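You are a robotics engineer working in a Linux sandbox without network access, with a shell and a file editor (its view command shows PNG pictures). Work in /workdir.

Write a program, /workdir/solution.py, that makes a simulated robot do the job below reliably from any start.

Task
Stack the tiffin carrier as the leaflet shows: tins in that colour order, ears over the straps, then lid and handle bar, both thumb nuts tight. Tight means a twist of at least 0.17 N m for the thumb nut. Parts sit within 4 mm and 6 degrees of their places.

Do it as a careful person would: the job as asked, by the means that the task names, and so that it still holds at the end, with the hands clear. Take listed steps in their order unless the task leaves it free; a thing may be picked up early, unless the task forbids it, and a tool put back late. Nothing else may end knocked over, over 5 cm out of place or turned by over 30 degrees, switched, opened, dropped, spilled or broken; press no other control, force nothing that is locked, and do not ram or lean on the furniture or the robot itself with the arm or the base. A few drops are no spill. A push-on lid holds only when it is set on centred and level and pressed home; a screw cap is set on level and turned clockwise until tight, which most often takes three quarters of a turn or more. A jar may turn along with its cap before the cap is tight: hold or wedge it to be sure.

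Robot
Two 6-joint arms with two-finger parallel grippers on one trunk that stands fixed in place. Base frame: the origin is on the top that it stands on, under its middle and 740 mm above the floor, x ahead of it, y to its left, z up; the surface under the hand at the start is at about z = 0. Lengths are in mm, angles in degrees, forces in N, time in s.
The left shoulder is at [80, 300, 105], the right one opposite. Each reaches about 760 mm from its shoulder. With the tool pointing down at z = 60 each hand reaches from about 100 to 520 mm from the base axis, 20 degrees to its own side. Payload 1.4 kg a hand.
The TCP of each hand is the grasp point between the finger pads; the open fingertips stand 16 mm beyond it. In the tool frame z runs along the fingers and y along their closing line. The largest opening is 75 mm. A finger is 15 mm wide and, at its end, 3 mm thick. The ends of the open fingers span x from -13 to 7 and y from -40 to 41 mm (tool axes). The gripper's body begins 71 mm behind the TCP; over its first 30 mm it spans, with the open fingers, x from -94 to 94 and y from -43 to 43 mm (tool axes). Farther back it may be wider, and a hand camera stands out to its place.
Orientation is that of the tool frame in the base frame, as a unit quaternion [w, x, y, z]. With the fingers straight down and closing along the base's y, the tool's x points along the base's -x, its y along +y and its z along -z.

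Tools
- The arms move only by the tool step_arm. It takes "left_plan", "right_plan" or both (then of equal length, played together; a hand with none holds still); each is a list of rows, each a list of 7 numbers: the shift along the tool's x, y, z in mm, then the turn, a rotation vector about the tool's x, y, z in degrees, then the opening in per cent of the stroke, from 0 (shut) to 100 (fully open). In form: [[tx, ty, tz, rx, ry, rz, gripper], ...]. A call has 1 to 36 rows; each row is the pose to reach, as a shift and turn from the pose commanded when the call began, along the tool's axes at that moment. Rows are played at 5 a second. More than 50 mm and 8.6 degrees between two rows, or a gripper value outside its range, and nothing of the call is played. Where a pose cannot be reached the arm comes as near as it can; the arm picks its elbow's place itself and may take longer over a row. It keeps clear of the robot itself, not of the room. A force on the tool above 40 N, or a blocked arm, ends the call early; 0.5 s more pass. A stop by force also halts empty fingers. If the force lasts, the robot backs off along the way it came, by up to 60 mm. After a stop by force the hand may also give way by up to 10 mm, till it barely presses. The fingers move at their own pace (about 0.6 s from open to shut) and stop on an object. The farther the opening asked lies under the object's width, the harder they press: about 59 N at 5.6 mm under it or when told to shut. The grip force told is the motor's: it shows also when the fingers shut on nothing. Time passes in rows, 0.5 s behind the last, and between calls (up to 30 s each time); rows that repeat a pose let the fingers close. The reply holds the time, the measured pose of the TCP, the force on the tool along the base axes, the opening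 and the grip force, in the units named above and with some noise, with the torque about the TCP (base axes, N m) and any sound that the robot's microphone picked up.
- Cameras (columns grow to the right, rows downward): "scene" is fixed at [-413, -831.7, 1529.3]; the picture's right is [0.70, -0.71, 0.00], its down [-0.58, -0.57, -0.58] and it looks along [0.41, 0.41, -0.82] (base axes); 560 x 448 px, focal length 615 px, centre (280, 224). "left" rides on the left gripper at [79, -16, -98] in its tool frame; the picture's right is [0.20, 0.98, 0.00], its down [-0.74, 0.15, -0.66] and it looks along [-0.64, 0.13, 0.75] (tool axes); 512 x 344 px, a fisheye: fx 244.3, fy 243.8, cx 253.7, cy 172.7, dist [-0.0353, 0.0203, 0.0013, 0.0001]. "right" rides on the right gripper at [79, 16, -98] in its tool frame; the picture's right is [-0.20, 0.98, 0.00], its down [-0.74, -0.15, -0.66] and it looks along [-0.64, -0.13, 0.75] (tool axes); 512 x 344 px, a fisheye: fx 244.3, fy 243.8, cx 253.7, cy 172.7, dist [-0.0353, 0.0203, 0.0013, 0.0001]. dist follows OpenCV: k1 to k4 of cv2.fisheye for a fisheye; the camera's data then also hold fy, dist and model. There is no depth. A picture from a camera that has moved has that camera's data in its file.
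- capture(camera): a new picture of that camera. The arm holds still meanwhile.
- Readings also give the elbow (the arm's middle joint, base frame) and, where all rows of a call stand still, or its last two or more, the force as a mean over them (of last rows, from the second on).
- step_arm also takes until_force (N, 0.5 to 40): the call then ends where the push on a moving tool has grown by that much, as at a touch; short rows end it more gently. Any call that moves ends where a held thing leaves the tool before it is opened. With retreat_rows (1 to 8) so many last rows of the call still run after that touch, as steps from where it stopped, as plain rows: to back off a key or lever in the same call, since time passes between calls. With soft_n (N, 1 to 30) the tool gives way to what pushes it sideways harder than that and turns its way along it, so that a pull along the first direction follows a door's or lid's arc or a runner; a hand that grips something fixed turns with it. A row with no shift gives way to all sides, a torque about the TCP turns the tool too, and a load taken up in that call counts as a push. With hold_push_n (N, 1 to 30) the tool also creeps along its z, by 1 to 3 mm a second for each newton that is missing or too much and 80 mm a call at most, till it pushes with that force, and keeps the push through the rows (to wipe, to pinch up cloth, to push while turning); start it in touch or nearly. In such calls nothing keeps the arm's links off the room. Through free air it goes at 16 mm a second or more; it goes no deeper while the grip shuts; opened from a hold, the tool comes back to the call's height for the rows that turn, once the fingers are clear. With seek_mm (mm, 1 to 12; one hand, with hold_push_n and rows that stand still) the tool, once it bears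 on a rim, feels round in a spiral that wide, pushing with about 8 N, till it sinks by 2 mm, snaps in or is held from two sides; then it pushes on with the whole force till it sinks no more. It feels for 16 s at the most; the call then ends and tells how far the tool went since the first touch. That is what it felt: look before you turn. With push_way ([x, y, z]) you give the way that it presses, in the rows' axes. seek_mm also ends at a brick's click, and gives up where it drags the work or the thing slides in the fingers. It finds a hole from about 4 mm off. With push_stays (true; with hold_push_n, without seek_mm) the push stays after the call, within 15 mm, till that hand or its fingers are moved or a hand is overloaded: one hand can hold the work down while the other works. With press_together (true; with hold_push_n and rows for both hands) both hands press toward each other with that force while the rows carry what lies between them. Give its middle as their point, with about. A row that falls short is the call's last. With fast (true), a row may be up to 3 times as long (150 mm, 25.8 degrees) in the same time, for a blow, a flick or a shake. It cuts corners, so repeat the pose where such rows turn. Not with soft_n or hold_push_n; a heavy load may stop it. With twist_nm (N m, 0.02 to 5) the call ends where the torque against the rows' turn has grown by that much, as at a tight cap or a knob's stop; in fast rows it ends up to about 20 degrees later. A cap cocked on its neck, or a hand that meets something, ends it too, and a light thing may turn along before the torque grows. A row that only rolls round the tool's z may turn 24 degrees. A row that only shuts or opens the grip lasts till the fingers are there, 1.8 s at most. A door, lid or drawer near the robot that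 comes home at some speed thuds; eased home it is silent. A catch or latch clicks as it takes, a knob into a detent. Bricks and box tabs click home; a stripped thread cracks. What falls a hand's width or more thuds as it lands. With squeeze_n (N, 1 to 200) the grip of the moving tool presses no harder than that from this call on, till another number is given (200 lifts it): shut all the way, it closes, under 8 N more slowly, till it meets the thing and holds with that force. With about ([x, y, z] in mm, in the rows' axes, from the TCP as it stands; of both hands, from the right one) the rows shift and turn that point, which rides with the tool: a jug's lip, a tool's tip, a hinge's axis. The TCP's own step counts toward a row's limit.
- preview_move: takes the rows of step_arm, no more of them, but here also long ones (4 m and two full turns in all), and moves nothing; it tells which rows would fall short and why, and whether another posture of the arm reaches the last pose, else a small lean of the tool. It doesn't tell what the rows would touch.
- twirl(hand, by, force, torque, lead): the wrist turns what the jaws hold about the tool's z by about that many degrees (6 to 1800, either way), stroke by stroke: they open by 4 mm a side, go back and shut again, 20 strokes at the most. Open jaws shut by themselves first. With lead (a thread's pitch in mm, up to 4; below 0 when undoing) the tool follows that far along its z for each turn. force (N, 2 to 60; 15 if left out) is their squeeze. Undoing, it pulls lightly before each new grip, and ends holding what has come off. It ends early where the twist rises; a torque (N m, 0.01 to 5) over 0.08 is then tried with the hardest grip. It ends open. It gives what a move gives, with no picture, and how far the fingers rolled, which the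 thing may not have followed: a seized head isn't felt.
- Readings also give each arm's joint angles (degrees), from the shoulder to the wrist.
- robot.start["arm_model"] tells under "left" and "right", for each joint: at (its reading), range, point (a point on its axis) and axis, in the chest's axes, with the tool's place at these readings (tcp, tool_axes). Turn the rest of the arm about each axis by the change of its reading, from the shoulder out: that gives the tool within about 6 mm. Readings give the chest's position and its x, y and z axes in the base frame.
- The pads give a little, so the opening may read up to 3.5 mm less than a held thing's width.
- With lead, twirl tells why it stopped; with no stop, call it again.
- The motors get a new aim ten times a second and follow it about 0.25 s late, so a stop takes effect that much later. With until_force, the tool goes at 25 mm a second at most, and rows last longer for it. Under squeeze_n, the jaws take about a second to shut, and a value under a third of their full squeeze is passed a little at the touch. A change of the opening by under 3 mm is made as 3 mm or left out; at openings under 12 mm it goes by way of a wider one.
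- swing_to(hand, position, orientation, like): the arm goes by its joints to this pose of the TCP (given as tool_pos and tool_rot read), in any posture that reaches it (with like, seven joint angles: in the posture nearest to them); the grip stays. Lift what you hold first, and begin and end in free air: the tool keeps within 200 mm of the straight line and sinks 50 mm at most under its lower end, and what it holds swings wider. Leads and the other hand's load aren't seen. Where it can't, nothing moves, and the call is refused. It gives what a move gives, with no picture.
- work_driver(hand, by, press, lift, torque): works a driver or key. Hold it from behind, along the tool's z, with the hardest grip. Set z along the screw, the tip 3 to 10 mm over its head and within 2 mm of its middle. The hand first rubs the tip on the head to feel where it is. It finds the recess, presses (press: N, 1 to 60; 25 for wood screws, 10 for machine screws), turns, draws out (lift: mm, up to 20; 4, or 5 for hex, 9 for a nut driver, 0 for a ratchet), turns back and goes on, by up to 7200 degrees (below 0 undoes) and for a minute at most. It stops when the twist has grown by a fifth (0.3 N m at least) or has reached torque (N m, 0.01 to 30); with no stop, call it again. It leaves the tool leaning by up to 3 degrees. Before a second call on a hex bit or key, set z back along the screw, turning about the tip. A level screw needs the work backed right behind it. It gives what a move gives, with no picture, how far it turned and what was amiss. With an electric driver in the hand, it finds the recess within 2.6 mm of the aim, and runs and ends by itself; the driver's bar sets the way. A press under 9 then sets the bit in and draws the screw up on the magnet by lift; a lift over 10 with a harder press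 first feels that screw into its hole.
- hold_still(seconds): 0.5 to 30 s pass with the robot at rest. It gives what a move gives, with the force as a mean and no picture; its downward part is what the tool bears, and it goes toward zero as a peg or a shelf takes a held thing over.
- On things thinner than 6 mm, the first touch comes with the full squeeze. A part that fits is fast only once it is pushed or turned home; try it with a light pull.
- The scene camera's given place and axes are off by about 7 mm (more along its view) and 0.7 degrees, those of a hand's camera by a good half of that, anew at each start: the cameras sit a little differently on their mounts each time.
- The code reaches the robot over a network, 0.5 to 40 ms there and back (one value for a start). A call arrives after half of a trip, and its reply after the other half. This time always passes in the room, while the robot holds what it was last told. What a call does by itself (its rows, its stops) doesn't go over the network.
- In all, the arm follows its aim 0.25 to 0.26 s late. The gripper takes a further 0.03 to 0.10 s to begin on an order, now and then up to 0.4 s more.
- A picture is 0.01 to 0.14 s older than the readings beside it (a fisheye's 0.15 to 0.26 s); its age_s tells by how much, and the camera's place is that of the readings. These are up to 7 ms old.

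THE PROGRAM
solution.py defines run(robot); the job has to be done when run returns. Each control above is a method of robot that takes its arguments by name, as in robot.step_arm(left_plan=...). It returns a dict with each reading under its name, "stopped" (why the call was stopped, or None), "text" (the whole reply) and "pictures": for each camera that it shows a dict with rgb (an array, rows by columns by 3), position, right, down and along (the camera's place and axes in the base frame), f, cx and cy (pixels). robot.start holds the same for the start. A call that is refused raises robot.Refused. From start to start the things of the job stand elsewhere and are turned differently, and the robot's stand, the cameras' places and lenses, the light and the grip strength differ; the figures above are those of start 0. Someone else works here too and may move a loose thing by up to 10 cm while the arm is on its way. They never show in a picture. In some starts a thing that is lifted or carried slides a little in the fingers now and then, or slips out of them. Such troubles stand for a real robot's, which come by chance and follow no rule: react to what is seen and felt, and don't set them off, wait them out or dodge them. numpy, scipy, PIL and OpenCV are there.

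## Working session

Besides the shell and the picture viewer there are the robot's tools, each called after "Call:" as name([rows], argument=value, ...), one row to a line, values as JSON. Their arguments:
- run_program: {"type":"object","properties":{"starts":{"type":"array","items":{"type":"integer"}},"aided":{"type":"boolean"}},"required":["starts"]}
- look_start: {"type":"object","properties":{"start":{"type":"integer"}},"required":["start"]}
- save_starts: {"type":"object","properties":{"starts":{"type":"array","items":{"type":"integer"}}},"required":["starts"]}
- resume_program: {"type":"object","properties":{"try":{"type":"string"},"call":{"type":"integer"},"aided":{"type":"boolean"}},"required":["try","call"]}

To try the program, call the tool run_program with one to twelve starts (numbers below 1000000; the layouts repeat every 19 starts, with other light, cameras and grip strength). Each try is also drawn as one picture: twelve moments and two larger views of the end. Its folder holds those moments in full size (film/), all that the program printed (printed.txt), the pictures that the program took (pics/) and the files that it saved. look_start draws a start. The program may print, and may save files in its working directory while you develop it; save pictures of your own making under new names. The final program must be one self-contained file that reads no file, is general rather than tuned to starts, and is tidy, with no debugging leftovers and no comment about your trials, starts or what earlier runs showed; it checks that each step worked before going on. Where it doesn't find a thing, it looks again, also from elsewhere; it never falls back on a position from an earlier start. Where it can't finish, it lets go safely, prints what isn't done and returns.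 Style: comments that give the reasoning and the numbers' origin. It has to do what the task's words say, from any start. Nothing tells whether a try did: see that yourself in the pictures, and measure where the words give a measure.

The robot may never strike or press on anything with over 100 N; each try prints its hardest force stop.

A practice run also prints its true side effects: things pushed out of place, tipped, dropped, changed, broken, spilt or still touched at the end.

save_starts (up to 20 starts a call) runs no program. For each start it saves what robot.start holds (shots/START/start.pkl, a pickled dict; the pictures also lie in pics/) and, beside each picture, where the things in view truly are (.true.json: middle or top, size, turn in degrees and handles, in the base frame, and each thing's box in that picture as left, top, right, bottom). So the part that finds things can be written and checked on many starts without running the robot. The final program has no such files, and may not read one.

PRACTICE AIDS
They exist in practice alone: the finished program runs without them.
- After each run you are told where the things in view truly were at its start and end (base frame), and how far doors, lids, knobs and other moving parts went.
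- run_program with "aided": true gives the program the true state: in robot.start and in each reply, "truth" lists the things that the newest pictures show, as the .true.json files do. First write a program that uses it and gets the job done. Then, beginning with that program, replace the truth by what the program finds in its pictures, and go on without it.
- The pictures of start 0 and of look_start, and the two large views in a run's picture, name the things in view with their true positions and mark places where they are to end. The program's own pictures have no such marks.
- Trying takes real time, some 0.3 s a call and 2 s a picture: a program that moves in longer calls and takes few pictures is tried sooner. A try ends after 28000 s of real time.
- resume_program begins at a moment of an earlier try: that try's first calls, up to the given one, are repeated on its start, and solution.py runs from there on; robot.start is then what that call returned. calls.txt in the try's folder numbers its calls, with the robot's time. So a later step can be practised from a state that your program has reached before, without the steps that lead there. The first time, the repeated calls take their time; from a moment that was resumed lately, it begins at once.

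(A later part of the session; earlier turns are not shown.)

```bash
cd /workdir; wc src/*; ls runs | tail -20; cat src/a_core.py src/b_shapes.py
```

```text
   204    988   7560 src/a_core.py
   344   2308  16054 src/b_shapes.py
   131    964   7433 src/c_view.py
   201   1547  11141 src/d_find.py
   288   1775  14406 src/e_arm.py
   271   1729  13995 src/f_world.py
   136   1064   8513 src/g_plan.py
   208   1232  10677 src/h_hand.py
   171   1052   9205 src/i_nut.py
   267   1484  13399 src/j_job.py
  2221  14143 112383 total
021_start3
022_start3
023_start3
024_start0
024_start1
024_start14
024_start5
025_start5
026_start10
026_start11
026_start13
026_start16
026_start17
026_start18
026_start2
026_start3
026_start4
026_start6
026_start7
026_start8
from functools import lru_cache, partial
from itertools import permutations

import cv2
import numpy as np
from scipy.spatial import ConvexHull, KDTree
from scipy.spatial.transform import Rotation

UP = np.array([0.0, 0.0, 1.0])
FINGERS_DOWN = np.diag([-1.0, 1.0, -1.0])
CHANCE = np.random.default_rng(0)


def unit(v):
    v = np.asarray(v, float)
    return v / np.maximum(np.linalg.norm(v, axis=-1, keepdims=True), 1e-12)


def rot(vec_deg):
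    """Rotation matrix of a rotation vector in degrees."""
    return Rotation.from_rotvec(np.radians(vec_deg)).as_matrix()


def rotvec(R):
    return np.degrees(Rotation.from_matrix(R).as_rotvec())


def pose(R=None, p=(0, 0, 0)):
    R, p = np.eye(3) if R is None else np.asarray(R), np.asarray(p, float)
    T = np.zeros(np.broadcast_shapes(R.shape[:-2], p.shape[:-1]) + (4, 4))
    T[..., :3, :3], T[..., :3, 3], T[..., 3, 3] = R, p, 1
    return T


def inv(T):
    R = np.swapaxes(T[..., :3, :3], -1, -2)
    return pose(R, -(R @ T[..., :3, 3:])[..., 0])


def apply(T, pts):
    pts = np.asarray(pts, float)
    if T.ndim == 2:
        return pts @ T[:3, :3].T + T[:3, 3]
    return pts @ np.swapaxes(T[..., :3, :3], -1, -2) + T[..., None, :3, 3]


def nudge(step):
    """The pose that a shift (mm) and a turn (rotation vector, degrees) make."""
    step = np.asarray(step, float)
    return pose(rot(step[..., 3:]), step[..., :3])


def gap(A, B):
    """The nudge, in A's own axes, that takes A to B."""
    D = inv(A) @ B
    return np.concatenate([D[..., :3, 3], rotvec(D[..., :3, :3])], -1)


def shifted(T, step):
    return pose(None, step) @ T


def raised(T, height):
    return shifted(T, UP * height)


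def upright(point, yaw=0.0):
    return pose(spin(2, yaw), point)


def tilt(T):
    return np.degrees(np.arccos(np.clip(T[..., 2, 2], -1, 1)))


def apart(a, b):
    """Distance as seen from above."""
    return np.linalg.norm(np.subtract(a, b)[..., :2], axis=-1)


def most(verdicts):
    return len(verdicts) >= 6 and np.mean(verdicts) > 0.6


def wrap(a, period=360.0):
    return (a + period / 2) % period - period / 2


def heading(v):
    return float(np.degrees(np.arctan2(v[1], v[0])))


def flat(angle):
    a = np.radians(angle)
    return np.array([np.cos(a), np.sin(a), 0.0])


def tool_axes(yaw, lean=0.0, side=0.0):
    """Fingers down, the camera looking along `yaw`; `lean` swings the fingertips that way."""
    return spin(2, yaw) @ spin(0, side) @ spin(1, -np.asarray(lean, float)) @ FINGERS_DOWN


def read_pose(reply, hand):
    w, x, y, z = reply[hand + "_tool_rot"]
    return pose(Rotation.from_quat([x, y, z, w]).as_matrix(), reply[hand + "_tool_pos"])


def spin(axis, deg):
    """Rotation matrices about one of the axes (0, 1, 2) for an array of angles."""
    a = np.radians(np.asarray(deg, float))
    R = np.zeros(a.shape + (3, 3))
    i, j = (axis + 1) % 3, (axis + 2) % 3
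    R[..., axis, axis] = 1
    R[..., i, i] = R[..., j, j] = np.cos(a)
    R[..., j, i] = np.sin(a)
    R[..., i, j] = -np.sin(a)
    return R


class Chain:
    """An arm's kinematics in closed form: a turn at the base, three pitches, a wrist's yaw and roll.

    Angles count from the posture HOME, in which every joint's axis lies along a base axis,
    and in the sense of that base axis, so they mean the same for both arms.
    """
    MOVING = [0, 1, 3, 4, 5, 6]
    HOME = np.array([0.0, 0.0, 90.0, 90.0, 90.0, 0.0])
    AXES = [2, 1, 1, 1, 0, 2]

    def __init__(self, start, hand):
        model = start["arm_model"][hand]
        chest = pose(np.array(start["chest axes"]).T, start["chest position"])
        T, points, signs = chest, [], []
        for j, home, k in zip(self.MOVING, self.HOME, self.AXES):
            axis, point = unit(model["axis"][j]), np.array(model["point"][j])
            points.append(apply(T, point))
            signs.append(np.sign((T[:3, :3] @ axis)[k]))
            R = rot(axis * (home - model["at"][j]))
            T = T @ pose(R, point - R @ point)
        self.sign = np.array(signs)
        self.range = np.sort((np.array(model["range"])[self.MOVING] - self.HOME[:, None]) * self.sign[:, None])
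        self.base = points[0] * [1, 1, 0]
        # The last two axes meet in one point, which lies in the arm's upright plane.
        wrist = np.array([points[5][0], 0.0, points[4][2]])
        plane = np.array([self.base, *points[1:4], wrist, wrist])
        plane[:, 1] = self.base[1]
        self.links = np.diff(np.vstack([plane, apply(T, model["tcp"])]), axis=0)

    def angles(self, readings):
        return (np.array(readings)[self.MOVING] - self.HOME) * self.sign

    def frames(self, q):
        """Tool pose, the joints' places and the joints' axes; q may hold many postures."""
        q = np.asarray(q, float)
        R, p, points, axes = np.eye(3), np.broadcast_to(self.base, q.shape[:-1] + (3,)), [], []
        for j, k in enumerate(self.AXES):
            R = R @ spin(k, q[..., j])
            points.append(p)
            axes.append(R[..., k])
            p = p + R @ self.links[j]
        return pose(R @ FINGERS_DOWN, p), np.stack(points, -2), np.stack(axes, -2)

    def forward(self, q):
        return self.frames(q)[0]

    def jacobian(self, q):
        """Tool shift (mm) and turn (degrees) for each joint's degree."""
        T, points, axes = self.frames(q)
        return np.vstack([np.radians(np.cross(axes, T[:3, 3] - points)).T, axes.T])

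    def solve(self, T):
        """Joint angles, elbow up, for one or many tool poses; NaN where the arm is too short."""
        R = T[..., :3, :3] @ FINGERS_DOWN
        wrist = T[..., :3, 3] - R @ self.links[5] - self.base
        turn = np.degrees(np.arctan2(wrist[..., 1], wrist[..., 0]))
        M = spin(2, -turn) @ R
        pitch = np.degrees(np.arctan2(M[..., 0, 2], M[..., 2, 2]))
        yaw = np.degrees(np.arcsin(np.clip(-M[..., 1, 2], -1, 1)))
        roll = np.degrees(np.arctan2(M[..., 1, 0], M[..., 1, 1]))
        last = spin(1, pitch) @ self.links[3]
        x = np.hypot(wrist[..., 0], wrist[..., 1]) - last[..., 0] - self.links[0][0]
        z = wrist[..., 2] - last[..., 2] - self.links[0][2]
        upper, fore = np.linalg.norm(self.links[1:3], axis=1)
        rest = np.arctan2(self.links[1:3, 0], self.links[1:3, 2])
        with np.errstate(invalid="ignore"):
            bend = np.arccos((x * x + z * z - upper ** 2 - fore ** 2) / (2 * upper * fore))
        shoulder = np.arctan2(x, z) - np.arctan2(fore * np.sin(bend), upper + fore * np.cos(bend))
        shoulder, elbow = np.degrees(shoulder - rest[0]), np.degrees(bend - rest[1] + rest[0])
        return np.stack([turn, shoulder, elbow, pitch - shoulder - elbow, yaw, roll], -1)

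    def margin(self, q):
        """Degrees left to the nearest joint limit."""
        return np.nan_to_num(np.minimum(q - self.range[:, 0], self.range[:, 1] - q).min(-1), nan=-99.0)

    def burden(self, q):
        """The torque (N m) that the arm's own weight puts on each joint, from guessed masses (kg)."""
        T, points, axes = self.frames(q)
        _, shoulder, elbow, pitch, wrist, _ = np.moveaxis(points, -2, 0)
        lumps = [(1.5, (shoulder + elbow) / 2), (1.0, (elbow + pitch) / 2), (0.5, wrist + 55 * axes[..., 4, :]),
                 (0.4, wrist), (0.6, T[..., :3, :] @ [-40, 0, -90, 1])]
        torque = np.zeros(np.shape(q))
        for last, (mass, middle) in enumerate(lumps, 2):
            lever = middle[..., None, :] - points[..., :last, :]
            torque[..., :last] += (np.cross(lever, -9.81e-3 * mass * UP) * axes[..., :last, :]).sum(-1)
        return torque


# ---------------------------------------------------------------- shapes

BOTH = (-1, 1)

# What sets the inner side of an edge apart from its outer side.
ANY, DARK, LIGHT, STEEL, GREEN, BRASS = range(6)


class Solid:
    """A box, or with round_ a cylinder along its z: it hides what is behind it and is kept clear of."""

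    def __init__(self, centre, half, round_=False, axes=None):
        self.T, self.half, self.round = pose(axes, centre), np.array(half, float), round_

    def moved(self, T):
        T = T @ self.T
        return Solid(T[:3, 3], self.half, self.round, T[:3, :3])

    def local(self, points):
        return (points - self.T[:3, 3]) @ self.T[:3, :3]

    def distance(self, points):
        p = np.abs(self.local(points))
        if self.round:
            p = np.stack([np.hypot(p[..., 0], p[..., 1]), p[..., 2]], -1) - self.half[1:]
        else:
            p = p - self.half
        return np.sqrt((np.maximum(p, 0) ** 2).sum(-1)) + np.minimum(p.max(-1), 0)

    def hides(self, eye, points, grow):
        """Whether the lines of sight from eye to points pass through the solid, grown by so much."""
        o, half = self.local(eye), self.half + grow
        d = self.local(points) - o + 1e-9
        near, far = (-np.sign(d) * half - o) / d, (np.sign(d) * half - o) / d
        if self.round:
            a, b = (d[..., :2] ** 2).sum(-1), d[..., :2] @ o[:2]
            room = b * b - a * (o[:2] @ o[:2] - half[0] ** 2)
            root = np.sign(room) * np.sqrt(np.abs(room))
            near[..., :2], far[..., :2] = ((-b - root) / a)[..., None], ((-b + root) / a)[..., None]
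        return np.maximum(near.max(-1), 0) < np.minimum(far.min(-1), 1)


class Hull:
    """The convex body round some corners; it only hides."""

    def __init__(self, corners):
        self.faces = ConvexHull(corners).equations

    def hides(self, eye, points, grow):
        outward = (points - eye) @ self.faces[:, :3].T + 1e-9
        crossing = (grow - self.faces @ [*eye, 1]) / outward
        return np.where(outward < 0, crossing, 0).max(-1, initial=0) < np.where(outward > 0, crossing, 1).min(-1, initial=1)


def block(x0, x1, half_y, z0, z1):
    return Solid([(x0 + x1) / 2, 0, (z0 + z1) / 2], [abs(x1 - x0) / 2, half_y, (z1 - z0) / 2])


def drum(radius, z0, z1, x=0.0):
    return Solid([x, 0, (z0 + z1) / 2], [radius, radius, (z1 - z0) / 2], True)


def beads(points, radius):
    """Balls as rows of x, y, z and radius: what moves is checked against solids in this form."""
    return np.c_[points, np.full(len(points), radius)]


def edges(points, along, outward, kind):
    """Samples of an edge as rows: place (3), direction (3), the way off the part (3), kind."""
    rows = np.empty((len(points), 10))
    rows[:, :3], rows[:, 3:6], rows[:, 6:9], rows[:, 9] = points, along, outward, kind
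    return rows


def line(a, b, outward, kind, count):
    a, b = np.array(a, float), np.array(b, float)
    share = (np.arange(count) + 1.0) / (count + 1)
    return edges(a + share[:, None] * (b - a), unit(b - a), outward, kind)


def ring(radius, z, kind, count, x=0.0):
    a = (np.arange(count) + 0.5) * 2 * np.pi / count
    out = np.stack([np.cos(a), np.sin(a), 0 * a], -1)
    return edges(out * radius + [x, 0, z], out[:, [1, 0, 2]] * [-1, 1, 0], out, kind)


def oblong(x0, x1, half_y, z, kind, counts, way=1):
    """The four sides of a level rectangle; counts are for the sides at x0, at x1 and along x."""
    out = np.sign(x1 - x0) * way
    return np.vstack([line([x0, -half_y, z], [x0, half_y, z], [-out, 0, 0], kind, counts[0]),
                      line([x1, -half_y, z], [x1, half_y, z], [out, 0, 0], kind, counts[1])]
                     + [line([x0, s * half_y, z], [x1, s * half_y, z], [0, s * way, 0], kind, counts[2])
                        for s in BOTH])


def flanks(core, radius, eye):
    """Both outlines, as seen from eye, of a round rod or wire whose middle runs along core."""
    out = unit(np.cross(core[:, 3:6], core[:, :3] - eye))
    # Blur keeps the two edges of a thin line about a pixel (0.004 rad) from its middle.
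    radius = np.maximum(radius, 0.004 * np.linalg.norm(core[:, :3] - eye, axis=1, keepdims=True))
    return np.vstack([edges(core[:, :3] + s * radius * out, core[:, 3:6], s * out, core[:, 9]) for s in BOTH])


def brim(radius, z, round_off, kind, count, eye):
    """The outline, as seen from eye, of a round plate whose edge is rounded off."""
    core = ring(radius - round_off, z, kind, count)
    both = flanks(core, round_off, eye)
    return both[(both[:, 6:9] * np.tile(core[:, 6:9], (2, 1))).sum(1) > 0]


def sides(radius, z0, z1, kind, count, eye, x=0.0):
    """The two upright outlines of a cylinder as seen from eye."""
    foot = np.array([x, 0.0, 0.0])
    turn = np.degrees(np.arccos(radius / max(apart(eye, foot), radius)))
    ways = [flat(heading(eye - foot) + s * turn) for s in BOTH]
    return np.vstack([line(foot + radius * w + z0 * UP, foot + radius * w + z1 * UP, w, kind, count) for w in ways])


def facing(rows, eye):
    """Which samples of a ring lie on the side of its cylinder that eye sees."""
    return ((eye - rows[:, :3]) * rows[:, 6:9]).sum(1) > 0


# The parts. Their axes: z up from the middle of the underside, x through the straps, ears or holes.
# All sizes (mm) were measured by fitting these edges to close pictures of the parts.

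SPAN = 68.5  # from the carrier's middle to each strap
BOARD = 8.0  # the thickness of the boards that the parts are laid out on
# Heights of the parts' undersides in the finished carrier. Each tin's foot sinks 4 mm into the rim below it.
TIN_SEATS = [8.5, 49.4, 90.3]
LID_SEAT, BAR_SEAT, NUT_SEAT = 129.5, 157.0, 163.0
THREAD, PITCH = 5.0, 0.8  # a nut drops onto its M5 stud until it is this far above its seat


class Shape:
    """A kind of part: `outline` is the level figure it is searched by, `edges` are what it is measured by."""
    round = False     # it looks the same at any turn
    bold = False      # its outline is unmistakable
    grounded = False  # it stands upright on the table itself
    sight = 560.0     # it is measured from up to this far
    close = 200, 290  # and best from this far
    room = 90.0       # two of a kind can't stand nearer to each other than this
    plenty = 40       # so many telling edge samples have to be in view for a find or a miss to count
    enough = 0.6      # the share of them that a right fit finds
    width = None      # how thick it is where the fingers take it
    outline, solids, balls = None, (), None

    def edges(self, eye):
        raise NotImplementedError

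    def groups(self, rows):
        """Sets of edge samples, each of which has to be found for a fit to be right."""
        return [rows[:, 9] != ANY]

    def likely(self, view, sighting):
        """Whether a match of the edges also has the part's colours: much else here is round, too."""
        return True

    def swatches(self, eye):
        """Sets of points whose colours matter."""
        return []


class Frame(Shape):
    grounded, sight, plenty, enough = True, 470.0, 110, 0.52
    DISC, DISC_Z, DISC_EDGE = 62.8, 6.8, 0.5
    TAB_X, TAB_Y, TAB_Z = 76.5, 9.2, 7.0
    STRAP_X, STRAP_Y, STRAP_TOP = 2.4, 6.9, 156.6
    STUD, STUD_TOP = 2.4, 173.0

    def __init__(self):
        self.outline = ring(self.DISC, self.DISC_Z, STEEL, 32)
        self.solids = [drum(self.DISC - 1, 0, self.DISC_Z - 0.5)]
        for x in (-SPAN, SPAN):
            self.solids += [block(x - self.STRAP_X, x + self.STRAP_X, self.STRAP_Y, 0, self.STRAP_TOP),
                            drum(self.STUD, self.STRAP_TOP - 1, self.STUD_TOP, x)]

    def edges(self, eye):
        rows = [brim(self.DISC, self.DISC_Z, self.DISC_EDGE, STEEL, 60, eye)]
        for s in BOTH:
            x = s * SPAN
            # The steel mirrors its surroundings, so only that level faces are lighter than upright ones is sure.
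            top = oblong(x - self.STRAP_X, x + self.STRAP_X, self.STRAP_Y, self.STRAP_TOP, ANY, (4, 4, 1))
            top[facing(top, eye), 9] = LIGHT
            rows += [oblong(s * self.DISC, s * self.TAB_X, self.TAB_Y, self.TAB_Z, STEEL, (0, 3, 2)), top,
                     sides(self.STUD, self.STRAP_TOP, self.STUD_TOP, ANY, 8, eye, x)]
            tip = brim(self.STUD, self.STUD_TOP - 0.9, 0.9, ANY, 10, eye - [x, 0, 0]) + np.eye(10)[0] * x
            rows += [tip[(eye - tip[:, :3])[:, :2] @ (eye[:2] - [x, 0]) > apart(eye, [x, 0, 0]) ** 2]]
            rows += [line([x + dx, y, 10], [x + dx, y, 162], [dx, y, 0], ANY, 16)
                     for dx in (-self.STRAP_X, self.STRAP_X) for y in (-self.STRAP_Y, self.STRAP_Y)]
        return np.vstack(rows)

    def groups(self, rows):
        high = rows[:, 2] > 10
        return [~high] + [high & (rows[:, 0] * s > 0) for s in BOTH]

    def likely(self, view, sighting):
        grey = most(traits(view.patch(sighting.T, ring(50, self.DISC_Z, ANY, 24)))[:, STEEL] > -0.2)
        # A tin's white inside is much like the disc, but has a dark rim all round.
        rim = ring(self.DISC + 2.9, self.DISC_Z, DARK, 40)
        uv, normal = view.lay(rim, sighting.T)
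        rimmed = most((view.rate(rim, uv, normal, 1.3) > 0.3)[view.shows(uv)])
        return grey and not rimmed and self.groups(sighting.rows)[0].sum() > 40


class Tin(Shape):
    bold, plenty = True, 100
    RIM, RIM_Z, WIRE, WALL = 58.5, 43.65, 1.32, 58.9
    EAR_X, EAR_Y, EAR_FOOT, EAR_TOP = 75.0, 11.0, 27.4, 37.0
    SLOT_X, SLOT_Y = 3.4, 7.85
    width = 2 * WIRE

    def __init__(self):
        inner = ring(self.RIM - self.WIRE, self.RIM_Z, LIGHT, 32)
        self.outline = np.vstack([inner, ring(self.RIM + self.WIRE, self.RIM_Z, DARK, 32)[::2]])
        self.solids = [drum(self.WALL - 0.5, 0, self.RIM_Z - 2)]
        self.solids += [block(s * self.RIM, s * self.EAR_X, self.EAR_Y, self.EAR_FOOT, self.EAR_TOP) for s in BOTH]
        self.balls = np.vstack([beads(ring(49, z, ANY, 16)[:, :3], 12) for z in (12, 34)]
                               + [beads([[0, 0, 40]], 40), beads([[s * 67, 0, 32] for s in BOTH], 12)])

    def edges(self, eye):
        rows = [flanks(ring(self.RIM, self.RIM_Z, DARK, 60), self.WIRE, eye), sides(self.WALL, 8, 38, ANY, 4, eye)]
        for s in BOTH:
            near, far = s * (SPAN - self.SLOT_X), s * (SPAN + self.SLOT_X)
            rows += [oblong(s * 60, s * self.EAR_X, self.EAR_Y, self.EAR_TOP, STEEL, (0, 5, 4)),
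                     oblong(near, far, self.SLOT_Y, self.EAR_TOP, LIGHT, (3, 3, 2), -1),
                     oblong(s * 60, s * self.EAR_X, self.EAR_Y, self.EAR_FOOT, ANY, (0, 3, 2))]
            rows += [line([s * self.EAR_X, y, self.EAR_FOOT], [s * self.EAR_X, y, self.EAR_TOP], [s, y, 0], ANY, 3)
                     for y in (-self.EAR_Y, self.EAR_Y)]
        return np.vstack(rows)

    def swatches(self, eye):
        # The outer wall between its white pattern and its ears, where it faces the camera.
        rows = ring(self.WALL, 24, ANY, 40)
        return [rows[(unit(eye - rows[:, :3]) * rows[:, 6:9]).sum(1) > 0.3, :3]]


class Lid(Shape):
    round = bold = True
    EDGE, EDGE_Z = 60.0, 8.0
    KNOB, KNOB_FOOT, KNOB_TOP = 9.5, 15.0, 27.0
    SHOULDER = np.array([40.0, 0.0, 11.5])  # a point on its dome
    width = 2 * KNOB

    def __init__(self):
        self.outline = ring(self.EDGE, self.EDGE_Z, GREEN, 32)
        self.solids = [drum(self.EDGE - 1, 0, self.EDGE_Z - 0.5), drum(30, 0, 12),
                       drum(self.KNOB - 1, 0, self.KNOB_TOP)]
        self.balls = np.vstack([beads(ring(radius, 8, ANY, count)[:, :3], 8) for radius, count in ((53, 24), (30, 12))])

    def edges(self, eye):
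        return np.vstack([ring(self.EDGE, self.EDGE_Z, GREEN, 60), ring(self.KNOB - 0.5, self.KNOB_TOP, LIGHT, 12),
                          sides(self.KNOB, self.KNOB_FOOT, self.KNOB_TOP, BRASS, 2, eye)])

    def likely(self, view, sighting):
        return most(traits(view.patch(sighting.T, ring(45, 11, ANY, 24)))[:, GREEN] > 0.06)


class Bar(Shape):
    END, SIDE, TOP, HOLE = 79.9, 8.9, 6.0, 2.9
    GRIP, GRIP_X, GRIP_Z = 7.3, 17.7, 36.3
    POST, POST_X = 2.8, 24.0
    width = 2 * GRIP

    def __init__(self):
        self.outline = oblong(-self.END, self.END, self.SIDE, self.TOP, STEEL, (2, 2, 10))
        self.solids = [block(-self.END, self.END, self.SIDE, 0, self.TOP),
                       Solid([0, 0, self.GRIP_Z], [self.GRIP, self.GRIP, self.GRIP_X], True, spin(1, 90))]
        self.solids += [drum(self.POST, 0, self.GRIP_Z + 2, s * self.POST_X) for s in BOTH]
        self.balls = beads([[x, 0, 10] for x in np.linspace(-72, 72, 13)], 10)

    def edges(self, eye):
        core = line([-self.GRIP_X, 0, self.GRIP_Z], [self.GRIP_X, 0, self.GRIP_Z], UP, DARK, 6)
        rows = [oblong(-self.END, self.END, self.SIDE, self.TOP, STEEL, (5, 5, 20)), flanks(core, self.GRIP, eye)]
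        for s in BOTH:
            rows += [ring(self.HOLE, self.TOP, DARK, 8, s * SPAN), sides(self.POST, 6, 28, ANY, 3, eye, s * self.POST_X)]
        return np.vstack(rows)

    def likely(self, view, sighting):
        # Its long sides alone would also fit when it is slid along itself.
        return most(sighting.found[np.abs(sighting.rows[:, 6]) > 0.8])


class Nut(Shape):
    round, sight, close, room, plenty, enough = True, 380.0, (130, 190), 15.0, 34, 0.72
    RIM, FOOT, TOP, BORE, HUB = 12.25, 4.3, 14.0, 2.4, 5.6
    MIDDLE = (FOOT + TOP) / 2 * UP
    width = 2 * RIM

    def __init__(self):
        self.solids = [drum(self.RIM, self.FOOT, self.TOP), drum(self.HUB, 0, self.FOOT + 1)]
        self.balls = beads(ring(7, 7, ANY, 6)[:, :3], 6)

    def edges(self, eye):
        rows = [sides(self.RIM, self.FOOT, self.TOP, BRASS, 5, eye), sides(self.HUB, 0, self.FOOT, BRASS, 2, eye)]
        for radius, z, way, count in ((self.RIM, self.TOP, 1, 42), (self.RIM, self.FOOT, -1, 42), (self.HUB, 0, -1, 20)):
            rim = ring(radius, z, BRASS, count)
            near, slant = facing(rim, eye), way * unit(eye - z * UP)[2]
            rim[near, 6:9] = way * UP
            # Where two of its own faces meet in the picture, both sides are brass.
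            behind = rim[:, :3] + 0.7 * rim[:, 6:9]
            behind = [solid.hides(eye, 2 * behind - eye, 0) for solid in self.solids]
            rim[np.any(behind, axis=0), 9] = ANY
            rows.append(rim)
            if slant > 0.35 and z != self.FOOT:
                rows.append(ring(self.BORE, z, DARK, 10))
        return np.vstack(rows)

    def groups(self, rows):
        return [rows[:, 9] == BRASS, rows[:, 9] == DARK]

    def likely(self, view, sighting):
        return most(traits(view.patch(sighting.T, ring(7, 9, ANY, 16)))[:, BRASS] > 0.42)


class Leaflet(Shape):
    """An A3 sheet that leans back by 30 degrees. Its origin is under its lower edge's middle, x points into it."""
    grounded, sight = True, 700.0
    SHEET = pose(spin(1, -60), [0, 0, 4.3])  # on the sheet, x runs up it and y to the left
    HIGH, HALF = 301.7, 210.7
    LID_AT, LID = (46.0, -101.0), 34.0  # the green lid in the drawing "from above"
    STACK_AT, BANDS = 103.0, (22.0, 35.5, 48.0)  # the finished carrier, and its tins from the lowest up

    def __init__(self):
        lid = ring(self.LID, 0, GREEN, 20)
        lid[:, :2] += self.LID_AT
        rows = np.vstack([oblong(0, self.HIGH, self.HALF, 0, LIGHT, (20, 12, 12)), lid[np.abs(lid[:, 6]) > 0.3]])
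        self.outline = np.c_[apply(self.SHEET, rows[:, :3]), rows[:, 3:6] @ self.SHEET[:3, :3].T,
                             rows[:, 6:9] @ self.SHEET[:3, :3].T, rows[:, 9]]
        self.solids = [block(0, self.HIGH, self.HALF, -6, 0).moved(self.SHEET), block(70, 193, self.HALF, 0, 110)]

    def edges(self, eye):
        return self.outline

    def likely(self, view, sighting):
        return most(sighting.found[sighting.rows[:, 9] == GREEN])

    def swatches(self, eye):
        return [apply(self.SHEET, [[up, self.STACK_AT + y, 0.5] for y in range(-10, 11, 2)]) for up in self.BANDS]


FRAME, TIN, LID, BAR, NUT, LEAFLET = Frame(), Tin(), Lid(), Bar(), Nut(), Leaflet()
```

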